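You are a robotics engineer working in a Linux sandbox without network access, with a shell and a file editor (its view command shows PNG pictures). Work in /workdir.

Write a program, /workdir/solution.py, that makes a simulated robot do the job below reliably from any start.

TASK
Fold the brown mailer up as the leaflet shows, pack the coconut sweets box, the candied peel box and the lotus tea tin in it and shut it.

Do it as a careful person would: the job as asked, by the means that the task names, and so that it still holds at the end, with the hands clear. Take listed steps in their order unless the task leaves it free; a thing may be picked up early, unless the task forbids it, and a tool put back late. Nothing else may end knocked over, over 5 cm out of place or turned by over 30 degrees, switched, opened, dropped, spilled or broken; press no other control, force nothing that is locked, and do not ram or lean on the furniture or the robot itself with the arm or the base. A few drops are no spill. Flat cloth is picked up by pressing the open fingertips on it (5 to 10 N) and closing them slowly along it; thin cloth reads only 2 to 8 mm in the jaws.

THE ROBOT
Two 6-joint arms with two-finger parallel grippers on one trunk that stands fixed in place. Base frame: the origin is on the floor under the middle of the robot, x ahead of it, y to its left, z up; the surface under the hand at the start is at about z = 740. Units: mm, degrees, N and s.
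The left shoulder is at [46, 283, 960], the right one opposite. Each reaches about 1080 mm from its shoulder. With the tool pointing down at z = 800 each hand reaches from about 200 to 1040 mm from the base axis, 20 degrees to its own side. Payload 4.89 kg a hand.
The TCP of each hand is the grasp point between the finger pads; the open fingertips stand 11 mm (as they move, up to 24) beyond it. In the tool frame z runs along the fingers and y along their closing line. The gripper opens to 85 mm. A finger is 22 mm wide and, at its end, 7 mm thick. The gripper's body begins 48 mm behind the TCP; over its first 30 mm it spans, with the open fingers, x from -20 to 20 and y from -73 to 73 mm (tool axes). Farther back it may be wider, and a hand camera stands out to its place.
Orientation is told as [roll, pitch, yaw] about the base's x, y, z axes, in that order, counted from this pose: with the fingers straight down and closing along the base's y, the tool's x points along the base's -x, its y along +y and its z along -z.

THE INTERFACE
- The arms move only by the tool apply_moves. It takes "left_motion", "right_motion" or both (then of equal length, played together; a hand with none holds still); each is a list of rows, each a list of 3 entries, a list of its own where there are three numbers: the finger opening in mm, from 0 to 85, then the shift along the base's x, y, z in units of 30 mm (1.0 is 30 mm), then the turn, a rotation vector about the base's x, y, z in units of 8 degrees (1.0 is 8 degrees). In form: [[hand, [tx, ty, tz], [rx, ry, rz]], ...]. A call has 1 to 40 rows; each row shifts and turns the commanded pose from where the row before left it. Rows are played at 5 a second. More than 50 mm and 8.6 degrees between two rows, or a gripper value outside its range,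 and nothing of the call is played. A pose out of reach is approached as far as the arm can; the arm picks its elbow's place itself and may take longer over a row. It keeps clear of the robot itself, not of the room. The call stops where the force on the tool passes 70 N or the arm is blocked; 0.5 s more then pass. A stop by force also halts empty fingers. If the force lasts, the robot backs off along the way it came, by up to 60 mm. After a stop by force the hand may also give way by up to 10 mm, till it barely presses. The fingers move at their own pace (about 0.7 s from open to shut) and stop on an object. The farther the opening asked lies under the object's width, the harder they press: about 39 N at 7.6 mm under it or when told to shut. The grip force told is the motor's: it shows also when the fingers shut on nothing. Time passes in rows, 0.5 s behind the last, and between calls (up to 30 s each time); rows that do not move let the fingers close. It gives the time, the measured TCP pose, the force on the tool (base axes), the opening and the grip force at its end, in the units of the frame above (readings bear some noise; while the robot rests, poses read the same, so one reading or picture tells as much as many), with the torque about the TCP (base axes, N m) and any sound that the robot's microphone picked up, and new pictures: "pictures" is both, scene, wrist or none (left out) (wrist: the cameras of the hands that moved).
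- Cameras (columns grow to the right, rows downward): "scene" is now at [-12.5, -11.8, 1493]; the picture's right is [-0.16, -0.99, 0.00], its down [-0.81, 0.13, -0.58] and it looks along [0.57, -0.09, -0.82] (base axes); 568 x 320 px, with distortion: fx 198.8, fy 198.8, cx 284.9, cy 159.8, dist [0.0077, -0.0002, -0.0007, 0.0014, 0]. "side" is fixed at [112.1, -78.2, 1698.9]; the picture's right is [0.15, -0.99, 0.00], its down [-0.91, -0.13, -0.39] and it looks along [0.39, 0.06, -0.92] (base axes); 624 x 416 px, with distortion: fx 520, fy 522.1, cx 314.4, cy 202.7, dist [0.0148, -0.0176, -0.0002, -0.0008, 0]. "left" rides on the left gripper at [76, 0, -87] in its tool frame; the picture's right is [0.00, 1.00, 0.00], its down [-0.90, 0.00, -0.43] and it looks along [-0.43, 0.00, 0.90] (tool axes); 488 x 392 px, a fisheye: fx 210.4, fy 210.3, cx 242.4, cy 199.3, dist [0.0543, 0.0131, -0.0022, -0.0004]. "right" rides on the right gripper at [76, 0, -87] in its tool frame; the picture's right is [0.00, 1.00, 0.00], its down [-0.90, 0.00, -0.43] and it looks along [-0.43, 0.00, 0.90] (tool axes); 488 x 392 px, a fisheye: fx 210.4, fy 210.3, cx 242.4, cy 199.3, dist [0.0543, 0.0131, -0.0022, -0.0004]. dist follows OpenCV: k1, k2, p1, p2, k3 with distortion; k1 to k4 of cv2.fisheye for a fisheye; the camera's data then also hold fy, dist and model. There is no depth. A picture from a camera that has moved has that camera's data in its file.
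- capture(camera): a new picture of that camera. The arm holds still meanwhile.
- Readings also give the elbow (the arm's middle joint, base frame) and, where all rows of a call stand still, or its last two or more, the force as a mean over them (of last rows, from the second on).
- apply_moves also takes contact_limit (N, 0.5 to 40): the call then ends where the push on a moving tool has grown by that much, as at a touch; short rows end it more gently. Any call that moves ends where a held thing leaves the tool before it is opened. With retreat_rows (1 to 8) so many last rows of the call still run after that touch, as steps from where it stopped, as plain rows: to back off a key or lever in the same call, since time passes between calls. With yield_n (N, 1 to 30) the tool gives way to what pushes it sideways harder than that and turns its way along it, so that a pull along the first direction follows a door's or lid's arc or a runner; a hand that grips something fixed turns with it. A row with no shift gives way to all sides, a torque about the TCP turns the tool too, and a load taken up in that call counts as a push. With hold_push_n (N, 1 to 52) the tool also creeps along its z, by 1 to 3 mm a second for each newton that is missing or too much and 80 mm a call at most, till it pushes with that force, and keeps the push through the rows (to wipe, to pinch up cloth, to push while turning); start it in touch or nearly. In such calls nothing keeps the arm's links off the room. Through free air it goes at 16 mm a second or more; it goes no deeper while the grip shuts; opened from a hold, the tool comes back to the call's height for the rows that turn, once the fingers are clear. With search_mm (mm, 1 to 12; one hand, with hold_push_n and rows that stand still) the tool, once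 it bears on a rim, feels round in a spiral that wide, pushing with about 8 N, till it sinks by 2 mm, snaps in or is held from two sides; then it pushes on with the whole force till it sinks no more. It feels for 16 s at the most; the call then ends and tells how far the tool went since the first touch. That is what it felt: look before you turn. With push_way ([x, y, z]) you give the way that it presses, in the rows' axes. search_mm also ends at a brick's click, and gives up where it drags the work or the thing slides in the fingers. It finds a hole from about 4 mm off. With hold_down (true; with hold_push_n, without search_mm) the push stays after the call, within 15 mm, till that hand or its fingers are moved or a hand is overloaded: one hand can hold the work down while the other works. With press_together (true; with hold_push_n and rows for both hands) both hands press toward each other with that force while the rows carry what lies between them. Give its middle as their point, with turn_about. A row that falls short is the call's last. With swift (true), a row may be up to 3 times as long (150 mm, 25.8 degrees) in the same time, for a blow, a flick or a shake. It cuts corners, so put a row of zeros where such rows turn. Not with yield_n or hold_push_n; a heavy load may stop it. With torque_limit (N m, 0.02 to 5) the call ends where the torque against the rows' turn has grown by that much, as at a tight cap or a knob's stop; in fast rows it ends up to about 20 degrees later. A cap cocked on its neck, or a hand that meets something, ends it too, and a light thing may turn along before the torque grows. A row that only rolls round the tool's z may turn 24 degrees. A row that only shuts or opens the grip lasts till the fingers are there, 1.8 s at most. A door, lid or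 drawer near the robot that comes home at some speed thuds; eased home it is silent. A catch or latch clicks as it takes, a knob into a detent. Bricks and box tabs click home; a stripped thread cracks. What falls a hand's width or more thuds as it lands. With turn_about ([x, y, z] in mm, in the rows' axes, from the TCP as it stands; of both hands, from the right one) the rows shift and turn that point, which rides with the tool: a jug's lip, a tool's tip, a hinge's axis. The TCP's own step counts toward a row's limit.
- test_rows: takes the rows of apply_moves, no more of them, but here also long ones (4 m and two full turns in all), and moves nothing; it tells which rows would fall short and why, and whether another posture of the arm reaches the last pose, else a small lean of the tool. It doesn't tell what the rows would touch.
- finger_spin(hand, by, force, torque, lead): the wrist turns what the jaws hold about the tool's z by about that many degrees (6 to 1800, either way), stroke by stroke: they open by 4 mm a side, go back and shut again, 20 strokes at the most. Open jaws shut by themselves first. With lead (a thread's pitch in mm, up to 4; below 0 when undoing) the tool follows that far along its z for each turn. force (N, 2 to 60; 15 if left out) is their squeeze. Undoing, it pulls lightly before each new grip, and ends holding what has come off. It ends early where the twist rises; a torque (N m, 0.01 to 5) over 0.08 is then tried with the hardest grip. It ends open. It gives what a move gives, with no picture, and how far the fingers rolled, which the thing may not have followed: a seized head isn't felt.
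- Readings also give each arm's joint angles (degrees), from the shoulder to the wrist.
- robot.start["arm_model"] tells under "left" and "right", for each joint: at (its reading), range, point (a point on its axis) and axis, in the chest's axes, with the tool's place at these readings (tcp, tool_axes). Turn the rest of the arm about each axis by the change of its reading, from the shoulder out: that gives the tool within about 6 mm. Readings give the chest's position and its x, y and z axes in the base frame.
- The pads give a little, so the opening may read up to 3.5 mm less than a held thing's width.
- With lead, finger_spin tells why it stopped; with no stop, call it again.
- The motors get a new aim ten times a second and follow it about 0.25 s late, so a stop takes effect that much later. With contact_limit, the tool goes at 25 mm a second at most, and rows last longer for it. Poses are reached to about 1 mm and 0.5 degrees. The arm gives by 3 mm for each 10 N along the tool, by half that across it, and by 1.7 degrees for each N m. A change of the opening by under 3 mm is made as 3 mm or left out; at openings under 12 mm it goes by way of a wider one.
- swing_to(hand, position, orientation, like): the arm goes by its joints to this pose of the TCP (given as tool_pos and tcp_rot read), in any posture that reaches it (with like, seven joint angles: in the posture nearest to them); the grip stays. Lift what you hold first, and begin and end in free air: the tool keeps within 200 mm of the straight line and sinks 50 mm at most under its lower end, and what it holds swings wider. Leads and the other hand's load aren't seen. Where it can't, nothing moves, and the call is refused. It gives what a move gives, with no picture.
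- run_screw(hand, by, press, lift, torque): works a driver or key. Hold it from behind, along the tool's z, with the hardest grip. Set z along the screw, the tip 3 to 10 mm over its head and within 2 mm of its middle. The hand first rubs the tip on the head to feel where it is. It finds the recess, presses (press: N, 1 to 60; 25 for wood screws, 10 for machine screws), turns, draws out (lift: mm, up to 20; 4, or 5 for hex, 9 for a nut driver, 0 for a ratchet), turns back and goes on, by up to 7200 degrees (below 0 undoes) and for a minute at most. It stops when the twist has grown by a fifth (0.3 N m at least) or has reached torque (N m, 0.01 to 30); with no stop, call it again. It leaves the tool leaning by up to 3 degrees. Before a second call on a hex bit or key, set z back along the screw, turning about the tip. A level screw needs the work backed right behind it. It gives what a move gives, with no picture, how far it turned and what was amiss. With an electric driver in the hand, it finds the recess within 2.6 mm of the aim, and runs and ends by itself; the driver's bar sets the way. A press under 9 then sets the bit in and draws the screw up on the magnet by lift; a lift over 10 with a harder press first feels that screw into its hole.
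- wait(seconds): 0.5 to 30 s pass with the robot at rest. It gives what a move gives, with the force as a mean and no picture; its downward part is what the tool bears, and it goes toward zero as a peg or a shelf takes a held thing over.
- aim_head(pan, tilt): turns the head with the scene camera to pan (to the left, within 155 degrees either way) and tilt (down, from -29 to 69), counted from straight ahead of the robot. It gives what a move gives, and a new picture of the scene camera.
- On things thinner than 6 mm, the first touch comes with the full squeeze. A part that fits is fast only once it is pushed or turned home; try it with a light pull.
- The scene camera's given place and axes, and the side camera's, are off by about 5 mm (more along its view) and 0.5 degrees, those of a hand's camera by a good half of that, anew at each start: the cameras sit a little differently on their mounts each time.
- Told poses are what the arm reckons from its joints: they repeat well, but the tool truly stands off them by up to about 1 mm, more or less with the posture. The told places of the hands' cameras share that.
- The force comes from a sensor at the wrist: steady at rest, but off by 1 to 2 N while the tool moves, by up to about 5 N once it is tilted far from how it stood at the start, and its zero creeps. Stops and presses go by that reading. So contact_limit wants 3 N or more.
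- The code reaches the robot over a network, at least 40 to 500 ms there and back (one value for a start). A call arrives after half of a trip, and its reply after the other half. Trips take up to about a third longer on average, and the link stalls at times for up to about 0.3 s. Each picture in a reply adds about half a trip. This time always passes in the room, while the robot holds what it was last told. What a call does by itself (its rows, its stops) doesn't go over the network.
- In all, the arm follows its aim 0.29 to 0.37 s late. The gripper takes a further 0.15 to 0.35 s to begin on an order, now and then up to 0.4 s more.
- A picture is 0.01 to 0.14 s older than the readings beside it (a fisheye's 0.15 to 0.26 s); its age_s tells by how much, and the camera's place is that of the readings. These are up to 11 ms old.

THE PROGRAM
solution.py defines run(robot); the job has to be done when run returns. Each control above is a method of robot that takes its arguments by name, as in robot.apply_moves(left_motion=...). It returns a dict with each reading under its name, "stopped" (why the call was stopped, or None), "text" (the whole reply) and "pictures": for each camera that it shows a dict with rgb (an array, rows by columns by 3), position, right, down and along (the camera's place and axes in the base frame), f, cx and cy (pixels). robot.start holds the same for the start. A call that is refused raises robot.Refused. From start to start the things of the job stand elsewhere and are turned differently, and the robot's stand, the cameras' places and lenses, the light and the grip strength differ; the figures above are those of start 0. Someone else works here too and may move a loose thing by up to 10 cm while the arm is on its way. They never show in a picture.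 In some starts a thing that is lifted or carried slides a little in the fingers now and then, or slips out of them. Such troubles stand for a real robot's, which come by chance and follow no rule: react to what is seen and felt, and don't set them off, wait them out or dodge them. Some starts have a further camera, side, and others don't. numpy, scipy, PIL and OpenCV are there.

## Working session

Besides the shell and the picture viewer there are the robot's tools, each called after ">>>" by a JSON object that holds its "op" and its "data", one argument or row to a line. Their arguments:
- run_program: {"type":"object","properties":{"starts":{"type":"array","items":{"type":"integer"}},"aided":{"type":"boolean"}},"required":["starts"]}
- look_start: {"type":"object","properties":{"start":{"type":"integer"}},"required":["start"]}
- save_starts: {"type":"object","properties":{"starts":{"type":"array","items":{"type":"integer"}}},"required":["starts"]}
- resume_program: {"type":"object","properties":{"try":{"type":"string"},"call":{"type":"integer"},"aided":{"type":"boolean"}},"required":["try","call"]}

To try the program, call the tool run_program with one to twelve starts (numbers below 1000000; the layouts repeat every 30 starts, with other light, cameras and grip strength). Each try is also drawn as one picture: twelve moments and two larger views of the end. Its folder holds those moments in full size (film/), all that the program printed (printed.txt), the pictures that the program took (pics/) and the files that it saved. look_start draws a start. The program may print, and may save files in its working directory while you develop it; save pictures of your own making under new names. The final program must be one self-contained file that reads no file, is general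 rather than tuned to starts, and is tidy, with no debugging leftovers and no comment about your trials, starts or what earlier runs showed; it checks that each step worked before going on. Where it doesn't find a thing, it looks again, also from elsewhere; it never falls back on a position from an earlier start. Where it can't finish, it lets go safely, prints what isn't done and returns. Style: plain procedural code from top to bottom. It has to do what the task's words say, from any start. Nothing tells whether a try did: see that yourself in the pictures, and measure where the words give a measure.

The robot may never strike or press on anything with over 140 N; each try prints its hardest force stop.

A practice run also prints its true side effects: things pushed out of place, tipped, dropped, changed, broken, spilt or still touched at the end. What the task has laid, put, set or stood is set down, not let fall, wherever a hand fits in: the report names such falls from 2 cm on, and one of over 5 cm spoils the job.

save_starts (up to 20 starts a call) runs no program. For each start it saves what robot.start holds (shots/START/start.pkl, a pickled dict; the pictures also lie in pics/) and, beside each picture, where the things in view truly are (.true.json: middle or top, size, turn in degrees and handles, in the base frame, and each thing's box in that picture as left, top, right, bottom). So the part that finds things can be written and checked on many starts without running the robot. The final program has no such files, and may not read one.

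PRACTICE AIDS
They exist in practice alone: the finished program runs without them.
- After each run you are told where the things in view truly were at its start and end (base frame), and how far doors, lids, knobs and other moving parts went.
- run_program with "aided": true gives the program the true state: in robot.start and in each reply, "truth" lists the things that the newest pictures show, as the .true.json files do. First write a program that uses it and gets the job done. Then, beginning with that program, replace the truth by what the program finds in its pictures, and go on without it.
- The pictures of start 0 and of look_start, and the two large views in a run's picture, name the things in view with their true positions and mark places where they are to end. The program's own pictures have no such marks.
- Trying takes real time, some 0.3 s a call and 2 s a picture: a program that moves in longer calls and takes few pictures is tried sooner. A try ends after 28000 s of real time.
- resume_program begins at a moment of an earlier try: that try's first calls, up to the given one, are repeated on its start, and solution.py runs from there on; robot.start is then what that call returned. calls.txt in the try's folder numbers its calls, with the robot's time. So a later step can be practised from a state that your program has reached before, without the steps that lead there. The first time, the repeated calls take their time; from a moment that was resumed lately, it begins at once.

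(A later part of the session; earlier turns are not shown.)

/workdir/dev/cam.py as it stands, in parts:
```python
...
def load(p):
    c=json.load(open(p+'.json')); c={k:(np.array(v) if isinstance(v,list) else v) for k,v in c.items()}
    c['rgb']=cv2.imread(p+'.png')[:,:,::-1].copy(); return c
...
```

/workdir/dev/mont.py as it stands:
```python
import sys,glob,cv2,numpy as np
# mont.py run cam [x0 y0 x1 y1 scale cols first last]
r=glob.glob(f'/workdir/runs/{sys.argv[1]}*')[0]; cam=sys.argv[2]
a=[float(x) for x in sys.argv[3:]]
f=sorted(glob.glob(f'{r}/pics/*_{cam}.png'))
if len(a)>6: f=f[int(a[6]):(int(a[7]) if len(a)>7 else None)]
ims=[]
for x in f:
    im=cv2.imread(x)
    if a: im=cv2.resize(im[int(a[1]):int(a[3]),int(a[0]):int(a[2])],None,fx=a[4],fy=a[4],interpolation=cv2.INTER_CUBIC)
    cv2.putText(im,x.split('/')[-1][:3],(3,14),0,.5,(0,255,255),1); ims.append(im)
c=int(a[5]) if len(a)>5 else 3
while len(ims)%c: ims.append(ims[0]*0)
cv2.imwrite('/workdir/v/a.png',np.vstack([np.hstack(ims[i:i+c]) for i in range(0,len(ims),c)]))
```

View /workdir/v/a.png

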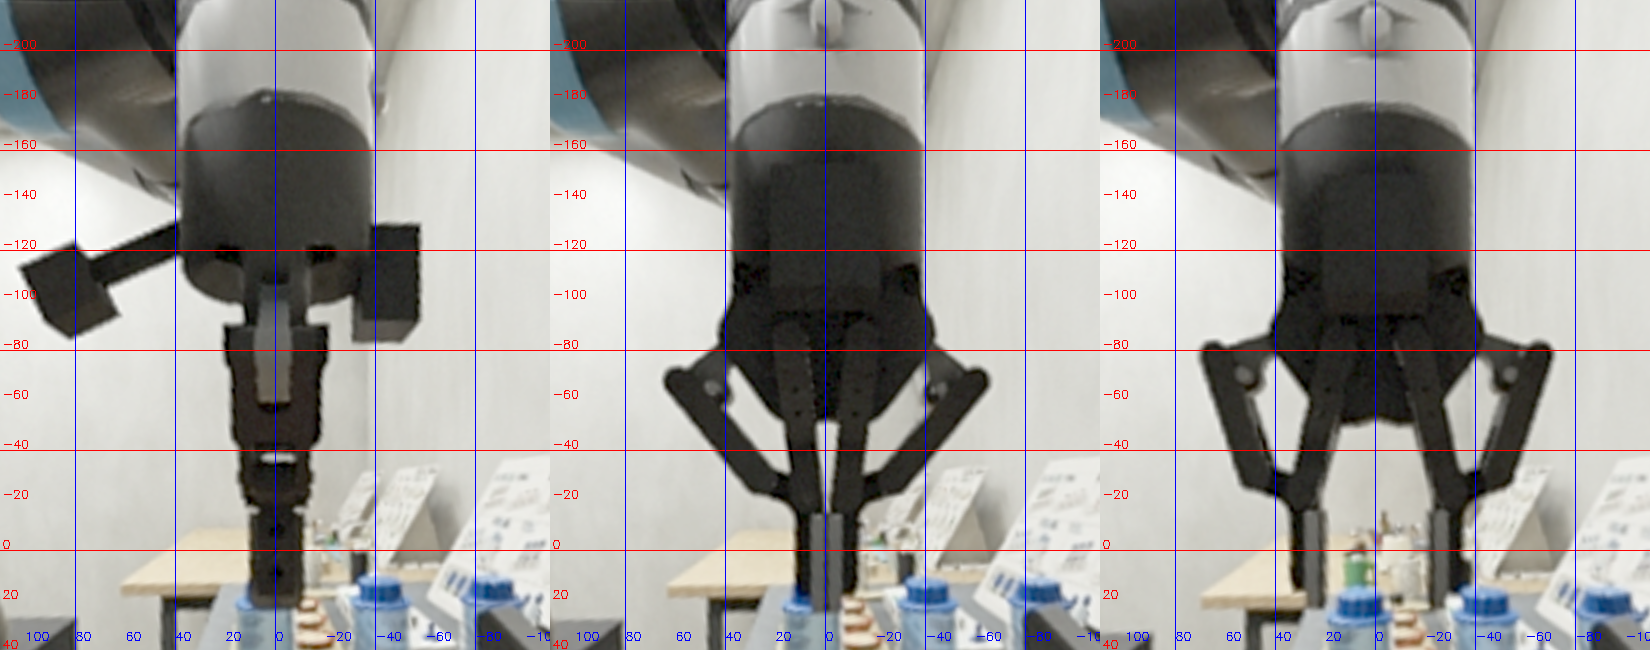

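```bash
cd /workdir
cat > dev/model.py <<'EOF'
import numpy as np, pickle, cv2
from scipy.spatial.transform import Rotation as Rot
from scipy.spatial import ConvexHull, cKDTree
R0=np.diag([-1.,1,-1])
def rot(ax,a): return Rot.from_euler(ax,a,degrees=True).as_matrix()
AM=pickle.load(open('/workdir/shots/0/start.pkl','rb'))['arm_model']
J=[0,1,3,4,5,6]
def fk(h,q):
    m=AM[h]; R=np.eye(3); t=np.zeros(3); P=[];A=[]
    for j in J:
        p=np.array(m['point'][j]); a=np.array(m['axis'][j]); a=a/np.linalg.norm(a)
        P.append(R@p+t+[0,0,960]); A.append(R@a)
        Q=Rot.from_rotvec(a*np.radians(q[j]-m['at'][j])).as_matrix()
        t=R@(p-Q@p)+t; R=R@Q
    return R@np.array(m['tcp'])+t+[0,0,960], R@np.array(m['tool_axes']).T, np.array(P), np.array(A)
def ik(h,p,R,q):
    q=np.array(q,float)
    for i in range(60):
        x,Q,P,A=fk(h,q)
        e=np.r_[(p-x)/300,Rot.from_matrix(R@Q.T).as_rotvec()]
        if np.linalg.norm(e)<2e-4: break
        Jm=np.vstack([np.cross(A,x-P).T/300,A.T])
        d=np.linalg.solve(Jm.T@Jm+1e-4*np.eye(6),Jm.T@e); d*=min(1,0.2/np.abs(d).max())
        q[J]+=np.degrees(d)
    return q,np.linalg.norm(e)
def capsules(h,q):
    x,R,P,A=fk(h,q); s=1 if h=='left' else -1
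    n=-A[1]*s   # towards the inside
    return {'base':(P[0]-[0,0,160],P[0]+[0,0,20],62),'upper':(P[1],P[2]+n*131,58),'elbow':(P[2],P[2]+n*131,60),'fore':(P[2],P[3],44),
      'w1':(P[3]-n*15,P[4],44),'w2':(P[4]-(P[5]+R[:,2]*-100-P[4])*0.15,P[5]-R[:,2]*100,44),'w3':(x-R[:,2]*255,x-R[:,2]*135,41)}
def segdist(a,b,c,d):
    t=np.linspace(0,1,25)[:,None]; X=a+(b-a)*t
    return ptseg(X,c,d).min()
def ptseg(X,c,d):
    e=d-c; s=np.clip((X-c)@e/(e@e+1e-9),0,1); return np.linalg.norm(X-c-s[:,None]*e,axis=1)
def tipoff(g): return 11+np.sqrt(57.5**2-(37-(85.4-g)/2)**2)-44
def surf(V,d=3.0):
    V=np.array(V,float); H=ConvexHull(V); out=[]
    for s in H.simplices:
        a,b,c=V[s]; n=int(max(np.linalg.norm(b-a),np.linalg.norm(c-a),np.linalg.norm(c-b))/d)+1
        i,j=np.meshgrid(np.arange(n+1),np.arange(n+1)); k=i+j<=n
        out.append(a+np.outer(i[k]/n,b-a)+np.outer(j[k]/n,c-a))
    X=np.vstack(out); _,k=np.unique(np.round(X/(d*.7)),axis=0,return_index=True)
    return np.vstack([X[k],V])
_C={}
def hand(g):
    g=round(g)
    if g in _C: return _C[g]
    t=tipoff(g); y=g/2; out={}
    def bx(X,Y,Z): return [(x,y,z) for x in X for y in Y for z in Z]
    def link(a,b,w,r=6): return [(x,p[0]+r*np.cos(k),p[1]+r*np.sin(k)) for x in(-w,w) for p in(a,b) for k in np.arange(6)*np.pi/3]
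    a=0.8*(85.4-g)/85.4; de=(30.6+31.5*np.cos(a)+3.8*np.sin(a),-83.5+31.5*np.sin(a)-3.8*np.cos(a)); de=(de[0]+4,de[1]-4)
    parts={'pad':bx((-11,11),(y,y+7.5),(t-37.5,t)),
      'fol':bx((-7,7),(y+7,y+13),(t-7,))+bx((-14,14),(y+2,y+31),(t-46,t-57)),
      'link':link((y+25.4,t-51),de,16),'spring':link((13.2,-77.5),(y+7.4,t-46.5),19,5)}
    for k,V in parts.items():
        X=surf(V,2.0 if k=='pad' else 3); out[k+'+']=X; out[k+'-']=X*[1,-1,1]
    cyl=[(38*np.cos(k),38*np.sin(k),z) for z in(-95,-160) for k in np.arange(12)*np.pi/6]
    out['body']=surf(bx((-15,15),(-18,18),(-50,))+bx((-20,20),(-43,43),(-85,))+cyl,5)
    out['cam']=surf([(x,y,z) for y in(-19,19) for x,z in((62,-94),(81,-85),(100,-113),(80,-122))]+bx((38,),(-5,5),(-120,-130)),5)
    out['box']=surf(bx((-32,-56),(-22,22),(-85,-120)),5)
    out['wrist']=surf([(41*np.cos(k),41*np.sin(k),z) for z in(-160,-290) for k in np.arange(12)*np.pi/6],8)
    _C[g]=out; return out
# panels: name: (parent, hinge point, axis, outline in flat coordinates)
def panels():
    P={'B':(None,None,None,[(-49,-93),(49,-93),(49,93),(-49,93)]),
     'FW':('B',(-49,0),(0,1,0),[(-49,-89.5),(-49,89.5),(-102.3,89.5),(-102.3,-89.5)]),
     'BW':('B',(49,0),(0,-1,0),[(49,-89.5),(101,-89.5),(101,89.5),(49,89.5)]),
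     'L':('BW',(101,0),(0,-1,0),[(101,-82),(196.5,-82),(196.5,82),(101,82)]),
     'TF':('L',(196.5,0),(0,-1,0),[(196.5,-77),(226,-77),(239,-71),(244,-57),(244,57),(239,71),(226,77),(196.5,77)])}
    for n,s in(('L',1),('R',-1)):
        m=lambda pts:[(u,v*s) for u,v in pts]; ax=(s,0,0)
        P[n+'FE']=('FW',(0,89.5*s),ax,m([(-52,89.5),(-52,134.5),(-85,134.5),(-99.5,110),(-100.5,89.5)]))
        P[n+'BE']=('BW',(0,89.5*s),ax,m([(52,89.5),(52,134.5),(84,134.5),(99,110),(100,89.5)]))
        P[n+'LW']=('L',(0,82*s),ax,m([(104,82),(109,99),(122,112),(145,126),(176,126),(190,82)]))
        P[n+'OW']=('B',(0,93*s),ax,m([(-50.5,93),(50.5,93),(50.5,146.5),(-50.5,146.5)]))
        P[n+'WT']=(n+'OW',(0,146.5*s),ax,m([(-47,146.5),(47,146.5),(47,153.5),(-47,153.5)]))
        P[n+'IW']=(n+'WT',(0,153.5*s),ax,m([(-46.5,153.5),(46.5,153.5),(44.5,205),(-44.5,205)]))
    return P
PAN=panels()
def pose_panels(ang):
    T={}
    for n,(par,hp,ax,o) in PAN.items():
        if par is None: T[n]=(np.eye(3),np.zeros(3)); continue
        R,t=T[par]; p=np.array([hp[0],hp[1],1.4]); Q=Rot.from_rotvec(np.array(ax,float)*np.radians(ang.get(n,0))).as_matrix()
        T[n]=(R@Q,R@(p-Q@p)+t)
    return T
def pdist(X,n,T):
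    R,t=T[n]; Y=(X-t)@R; o=np.array(PAN[n][3],float)
    d=np.full(len(X),1e9); cr=[]
    for a,b in zip(o,np.roll(o,-1,0)):
        d=np.minimum(d,ptseg(Y[:,:2],a,b)); cr.append((b[0]-a[0])*(Y[:,1]-a[1])-(b[1]-a[1])*(Y[:,0]-a[0]))
    cr=np.array(cr); d[(cr>=0).all(0)|(cr<=0).all(0)]=0
    return np.hypot(d,Y[:,2]-1.4)-1.4
def world(pose): p,R,g=pose[:3]; return {k:X@R.T+p for k,X in hand(g).items()}
def check(tag,ang,lim=6,**poses):
    T=pose_panels(ang); out=[]; Wd={h:world(p) for h,p in poses.items()}
    for h,parts in Wd.items():
        for k,X in parts.items():
            if not k.startswith('pad') and X[:,2].min()<(28 if k in('cam','box','body','wrist') else 3): out.append(f"{h[0]}.{k}/table={X[:,2].min():.0f}")
            for n in PAN:
                d=pdist(X,n,T).min()
                if d<lim and not (k[:3]=='fol' and d>2 and pdist(parts['pad'+k[3]],n,T).min()<1.5): out.append(f"{h[0]}.{k}/{n}={d:.0f}")
    if len(Wd)==2:
        a=np.vstack(list(Wd['left'].values())); b=np.vstack(list(Wd['right'].values()))
        d=cKDTree(a).query(b)[0].min()
        if d<40: out.append(f"hands={d:.0f}")
    print(tag,' '.join(out))
def draw(ang,poses,scale=1.0,views=((0,0),(90,0),(0,90))):
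    T=pose_panels(ang); ims=[]
    for az,el in views:
        V=rot('y',-el)@rot('z',-az); im=np.full((int(400*scale),int(560*scale),3),255,np.uint8)
        f=lambda X:np.c_[280-(X@V.T)[:,1],(330 if el<60 else 260)-(X@V.T)[:,2]]*scale
        for h,c in(('left',(200,120,60)),('right',(60,160,60))):
            if h in poses:
                for X in world(poses[h]).values():
                    cv2.polylines(im,[cv2.convexHull(f(X).astype(np.int32))],True,c,1,cv2.LINE_AA)
        for n in PAN:
            R,t=T[n]; X=np.c_[np.array(PAN[n][3],float),np.full(len(PAN[n][3]),1.4)]@R.T+t
            cv2.polylines(im,[f(X).astype(np.int32)],True,(0,0,220),1,cv2.LINE_AA)
        ims.append(im)
    return np.hstack(ims)
def ori(lu=0,lv=0,yaw=0): return rot('y',lu)@rot('x',-lv)@rot('z',yaw)@R0
def at(p,R,g=0,loc=(0,0,0)): return (np.array(p,float)-R@(np.array(loc,float)+[0,0,tipoff(g)]),R,g)
def arms(tag,o,q0=None,**poses):
    """poses in a frame at o=(x,y) on the table, not turned"""
    C={};Q={};out=[]
    for h,(p,R,g) in poses.items():
        q=np.array(AM[h]['at']) if q0 is None else q0[h]
        x,Rr,_,_=fk(h,q); P=p+[o[0],o[1],740]; rv=Rot.from_matrix(R@Rr.T).as_rotvec()
        for s in np.linspace(0,1,7)[1:]:
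            q,e=ik(h,x+(P-x)*s,Rot.from_rotvec(rv*s).as_matrix()@Rr,q)
        Q[h]=q; C[h]=capsules(h,q); out.append(f"{h[0]}{np.round(q[J]).astype(int).tolist()}"+(' FAIL' if e>1e-3 else ''))
        for k in('fore','w1','w2'):
            z=min(C[h][k][0][2],C[h][k][1][2])-C[h][k][2]-740
            if z<160: out.append(f"{k}z={z:.0f}")
        X=np.vstack(list(world((P,R,g)).values()))
        for k in('base','upper','fore'):
            d=ptseg(X,*C[h][k][:2]).min()-C[h][k][2]
            if d<25: out.append(f"hand/{k}={d:.0f}")
        for k in('w1','w2'):
            for m in('base','upper'):
                d=segdist(*C[h][k][:2],*C[h][m][:2])-C[h][k][2]-C[h][m][2]
                if d<25: out.append(f"{k}/{m}={d:.0f}")
        near=X[X[:,0]<175]
        if len(near) and near[:,2].min()<815: out.append(f"stand={near[:,2].min()-797:.0f}")
    if len(C)==2:
        d=min((segdist(a[0],a[1],b[0],b[1])-a[2]-b[2],k,m) for k,a in C['left'].items() for m,b in C['right'].items())
        out.append(f"arms={d[0]:.0f}({d[1]},{d[2]})")
    print(tag,' '.join(out)); return Q
EOF
cat > dev/t1.py <<'EOF'
from model import *
def cs(a): return np.cos(np.radians(a)),np.sin(np.radians(a))
print(np.round(fk('left',[23.7,9.9,0,117.2,127.1,89.7,23.7])[0]),np.round(fk('right',AM['right']['at'])[0]))
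print({k:(np.round(a),np.round(b)) for k,(a,b,r) in capsules('left',AM['left']['at']).items()})
# front wall
HB=at((12,50,2.8),ori(0,25,90),30,(-11,0,0))
for yaw in (90,-90):
  HB=at((12,50,2.8),ori(0,25,yaw),30,(-11*np.sign(yaw),0,0))
  HF=at((0,170,2.8),ori(0,15,yaw),70,(-11*np.sign(yaw),0,0))
  RR=ori(-25,-10,0)
  for a in (0,30,60,90,120,155):
    c,s=cs(a); d=np.array([-c,0,s]); n=np.array([-s,0,-c]); H=np.array([-49,-35,1.4])
    p=H+53.3*d+1.4*n+13*RR[:,2] if a<65 else H+41*d+1.4*n
    B=at(p,RR,0,(-11,0,0)); A=HB if a<100 else HF
    check(f'FW{a}',{'FW':a},left=A,right=B)
    if a in(0,155):
      for o in((377,-100),(377,100),(527,0)): arms(f'   {o}',o,left=A,right=B)
EOF
cd dev; python3 t1.py
```

```text
[450. 101. 900.] [ 550. -374. 1058.]
{'base': (array([ 60., 420., 800.]), array([ 60., 420., 980.])), 'upper': (array([ 46., 283., 960.]), array([ 118.,  275., 1379.])), 'elbow': (array([ 131.,  406., 1379.]), array([ 118.,  275., 1379.])), 'fore': (array([ 131.,  406., 1379.]), array([ 511.,  367., 1293.])), 'w1': (array([ 513.,  382., 1293.]), array([ 499.,  241., 1293.])), 'w2': (array([ 484.,  242., 1293.]), array([ 598.,  231., 1293.])), 'w3': (array([ 598.,  231., 1306.]), array([ 598.,  231., 1186.]))}
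FW0 l.pad+/B=-0 l.pad-/B=0 r.pad+/FW=-1 r.pad-/FW=-1 r.fol+/table=-12 r.fol-/table=-15 r.fol-/FW=1
   (377, -100) l[32, 31, 125, 170, 69, 125] r[37, 41, 161, 228, 96, 33] forez=133 w1z=133 w2z=127 w2/upper=21 stand=-13 arms=169(w3,w3)
   (377, 100) l[6, 19, 145, 167, 65, 96] r[60, 36, 131, 188, 106, 55] forez=140 w1z=140 w2z=135 stand=-13 arms=169(w3,w3)
   (527, 0) l[15, 33, 116, 157, 66, 107] r[35, 36, 135, 197, 96, 32] forez=133 w1z=133 w2z=127 arms=169(w3,w3)
FW30 l.pad+/B=-0 l.pad-/B=0 r.pad+/FW=-0 r.pad-/FW=-0 r.fol-/FW=2
FW60 l.pad+/B=-0 l.pad-/B=0 r.pad+/FW=0 r.pad-/FW=0
FW90 l.pad+/B=-0 l.pad-/B=0 r.pad+/FW=-0 r.pad-/FW=-1
FW120 l.pad+/LWT=4 l.pad+/LIW=0 l.pad-/LWT=4 l.pad-/LIW=0 r.pad+/FW=0 r.pad-/FW=-1
FW155 l.pad+/LWT=4 l.pad+/LIW=0 l.pad-/LWT=4 l.pad-/LIW=0 r.pad+/FW=-0 r.pad-/FW=-1
   (377, -100) l[25, 24, 135, 165, 76, 116] r[26, 27, 155, 208, 92, 23] w2z=157 arms=194(w3,w3)
   (377, 100) l[-7, 12, 151, 162, 75, 82] r[51, 32, 127, 183, 102, 46] arms=194(w3,w3)
   (527, 0) l[7, 28, 123, 153, 75, 97] r[29, 33, 127, 187, 93, 26] w2z=157 arms=194(w3,w3)
FW0 l.pad+/B=-0 l.pad-/B=0 r.pad+/FW=-1 r.pad-/FW=-1 r.fol+/table=-12 r.fol-/table=-15 r.fol-/FW=1
   (377, -100) l[32, 31, 125, 170, 69, -55] r[37, 41, 161, 228, 96, 33] forez=133 w1z=133 w2z=127 w2/upper=21 stand=-13 arms=169(w3,w3)
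   (377, 100) l[6, 19, 145, 167, 65, -84] r[60, 36, 131, 188, 106, 55] forez=140 w1z=140 w2z=135 stand=-13 arms=169(w3,w3)
   (527, 0) l[15, 33, 116, 157, 66, -73] r[35, 36, 135, 197, 96, 32] forez=133 w1z=133 w2z=127 arms=169(w3,w3)
FW30 l.pad+/B=-0 l.pad-/B=0 r.pad+/FW=-0 r.pad-/FW=-0 r.fol-/FW=2
FW60 l.pad+/B=-0 l.pad-/B=0 r.pad+/FW=0 r.pad-/FW=0
FW90 l.pad+/B=-0 l.pad-/B=0 r.pad+/FW=-0 r.pad-/FW=-1
FW120 l.pad+/LWT=4 l.pad+/LIW=0 l.pad-/LWT=4 l.pad-/LIW=0 r.pad+/FW=0 r.pad-/FW=-1
FW155 l.pad+/LWT=4 l.pad+/LIW=0 l.pad-/LWT=4 l.pad-/LIW=0 r.pad+/FW=-0 r.pad-/FW=-1
   (377, -100) l[25, 24, 135, 165, 76, -64] r[26, 27, 155, 208, 92, 23] w2z=157 arms=194(w3,w3)
   (377, 100) l[-7, 12, 151, 162, 75, -98] r[51, 32, 127, 183, 102, 46] arms=194(w3,w3)
   (527, 0) l[7, 28, 123, 153, 75, -83] r[29, 33, 127, 187, 93, 26] w2z=157 arms=194(w3,w3)
```

```bash
cd /workdir; ls; ls dev runs; cat dev/base1.py
```

```text
dev
pics
runs
shots
solution.py
start0
v
dev:
base0.py
base1.py
cam.py
model.py
mont.py
t1.py

runs:
003_start0
004_start0
005_start0
006_start0
007_start0
008_start0
009_start0
010_start0
011_start5
012_start5
import numpy as np, cv2, json, pickle, time
from scipy.spatial.transform import Rotation as Rot
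R0 = np.diag([-1.0, 1.0, -1.0])
HANDS=('left','right')
def rpy(r): return Rot.from_euler('xyz', r, degrees=True).as_matrix() @ R0
def rot(ax, a): return Rot.from_euler(ax, a, degrees=True).as_matrix()
class S: pass
def sync(r=None):
    r = r or S.last
    S.cmd = {h: (np.array(r[h+'_tool_pos'], float), rpy(r[h+'_tcp_rot']), min(85,max(0,r[h+'_finger_gap']))) for h in HANDS}
def truth():
    return {t['name'].replace('brown mailer ',''):t for t in S.last.get('truth',[])}
def init(robot):
    S.robot = robot; S.last = robot.start; sync()
    S.o=np.zeros(3); S.M=np.eye(3)
def frame(x,y,a):
    S.o=np.array([x,y,740.0]); S.M=rot('z',a)
def W(p): return S.o+S.M@np.array(p,float)
def L(p): return S.M.T@(np.array(p,float)-S.o)
def go(step=40, turn=8, **kw):
    """left/right: list of (p,R,g[,rows]) in the mailer frame"""
    tg = {h: kw.pop(h) for h in HANDS if h in kw}
    tg = {h: (v if isinstance(v,list) else [v]) for h,v in tg.items()}
    rows={h:[] for h in tg}
    for i in range(max(len(v) for v in tg.values())):
        n = 1; seg={}
        for h,v in tg.items():
            w=v[min(i,len(v)-1)]
            p,R,g=W(w[0]),S.M@w[1],w[2]
            p0,Rr,g0 = S.cmd[h]
            rv=Rot.from_matrix(R@Rr.T).as_rotvec(degrees=True)
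            seg[h]=(p-p0,rv,g)
            n = max(n, int(np.ceil(np.linalg.norm(p-p0)/step)), int(np.ceil(np.linalg.norm(rv)/turn)), w[3] if len(w)>3 else 1)
            S.cmd[h]=(p,R,g)
        for h,(d,rv,g) in seg.items():
            rows[h]+=[[float(g),(d/n/30).tolist(),(rv/n/8).tolist()]]*n
    N=len(next(iter(rows.values())))
    pic=kw.pop('pictures',None)
    for i in range(0,N,40):
        k=dict(kw)
        if pic and i+40>=N: k['pictures']=pic
        S.last = S.robot.apply_moves(**{h+'_motion':r[i:i+40] for h,r in rows.items()},**k)
        if S.last['stopped']:
            print('STOP',S.last['stopped']); 
            for h in tg:
                S.cmd[h]=(np.array(S.last[h+'_tool_pos'], float), rpy(S.last[h+'_tcp_rot']), S.cmd[h][2])
            break
    return S.last
def short(n): return ''.join(w[0] for w in n.split()).upper()
def log(tag=''):
    r=S.last; s=f"[{tag}] t={r['t']}"
    for h in HANDS:
        s+=f" {h[0]}:{np.round(L(r[h+'_tool_pos']),1).tolist()} F{np.round(S.M.T@np.array(r[h+'_contact_force']),1).tolist()} g{r[h+'_finger_gap']}"
    T=truth()
    s+='\n      '+' '.join(f"{short(n)}={t['now']:.0f}" for n,t in sorted(T.items()) if 'now' in t)
    if 'brown mailer' in T:
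        t=T['brown mailer']; s+=f" M={t['centre']},{t['yaw']},{t['tilt']}"
    for l in r['text'].split('\n'):
        if any(k in l for k in ('sound','click','thud','heard','short')): s+='\n      '+l
    print(s)
def snap(cam='side'):
    return S.robot.capture(camera=cam)
def run(robot):
    import sys,traceback
    sys.stdout=open('log.txt','w')
    try:
        init(robot); main(robot)
    except Exception:
        print(traceback.format_exc())
    sys.stdout.close(); sys.stdout=sys.__stdout__
def Rzy(z,x):
    z=np.array(z,float); z/=np.linalg.norm(z); x=np.array(x,float); x=x-z*(x@z); x/=np.linalg.norm(x)
    return np.column_stack([x,np.cross(z,x),z])
def tframe():
    t=truth()['brown mailer']; frame(t['centre'][0],t['centre'][1],t['yaw']+90)
def tipoff(g):
    return 11+np.sqrt(57.5**2-(37-(85.4-g)/2)**2)-44
def at(p,R,g=0,loc=(0,0,0),n=1):
    """pose that puts the point loc (tool axes, from the middle of the tip) at p"""
    return (np.array(p,float)-R@(np.array(loc,float)+[0,0,tipoff(g)]),R,g,n)
def hinge_moment(h,o,ax):
    r=S.last; F=np.array(r[h+'_contact_force']); M=np.array(r[h+'_moment'])
    return float((M+np.cross((np.array(r[h+'_tool_pos'])-W(o))/1000,F))@(S.M@np.array(ax,float)))
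def brief(tag,h,names,o=None,ax=None):
    T=truth(); r=S.last
    s=f"[{tag}] {h[0]}:{np.round(L(r[h+'_tool_pos']),1).tolist()} F{np.round(S.M.T@np.array(r[h+'_contact_force']),1).tolist()} "
    if o is not None: s+=f"M={hinge_moment(h,o,ax):.3f} "
    A={short(n):t['now'] for n,t in T.items() if 'now' in t}
    s+=' '.join(f"{n}={A.get(n)}" for n in names.split())
    t=T.get('brown mailer')
    if t: s+=f" {t['centre']},{t['yaw']},{t['tilt']}"
    print(s)
def hold(n=3):
    go(**{h:(L(S.cmd[h][0]),S.M.T@S.cmd[h][1],S.cmd[h][2],n) for h in HANDS})
def cs(a): return np.cos(np.radians(a)),np.sin(np.radians(a))
```

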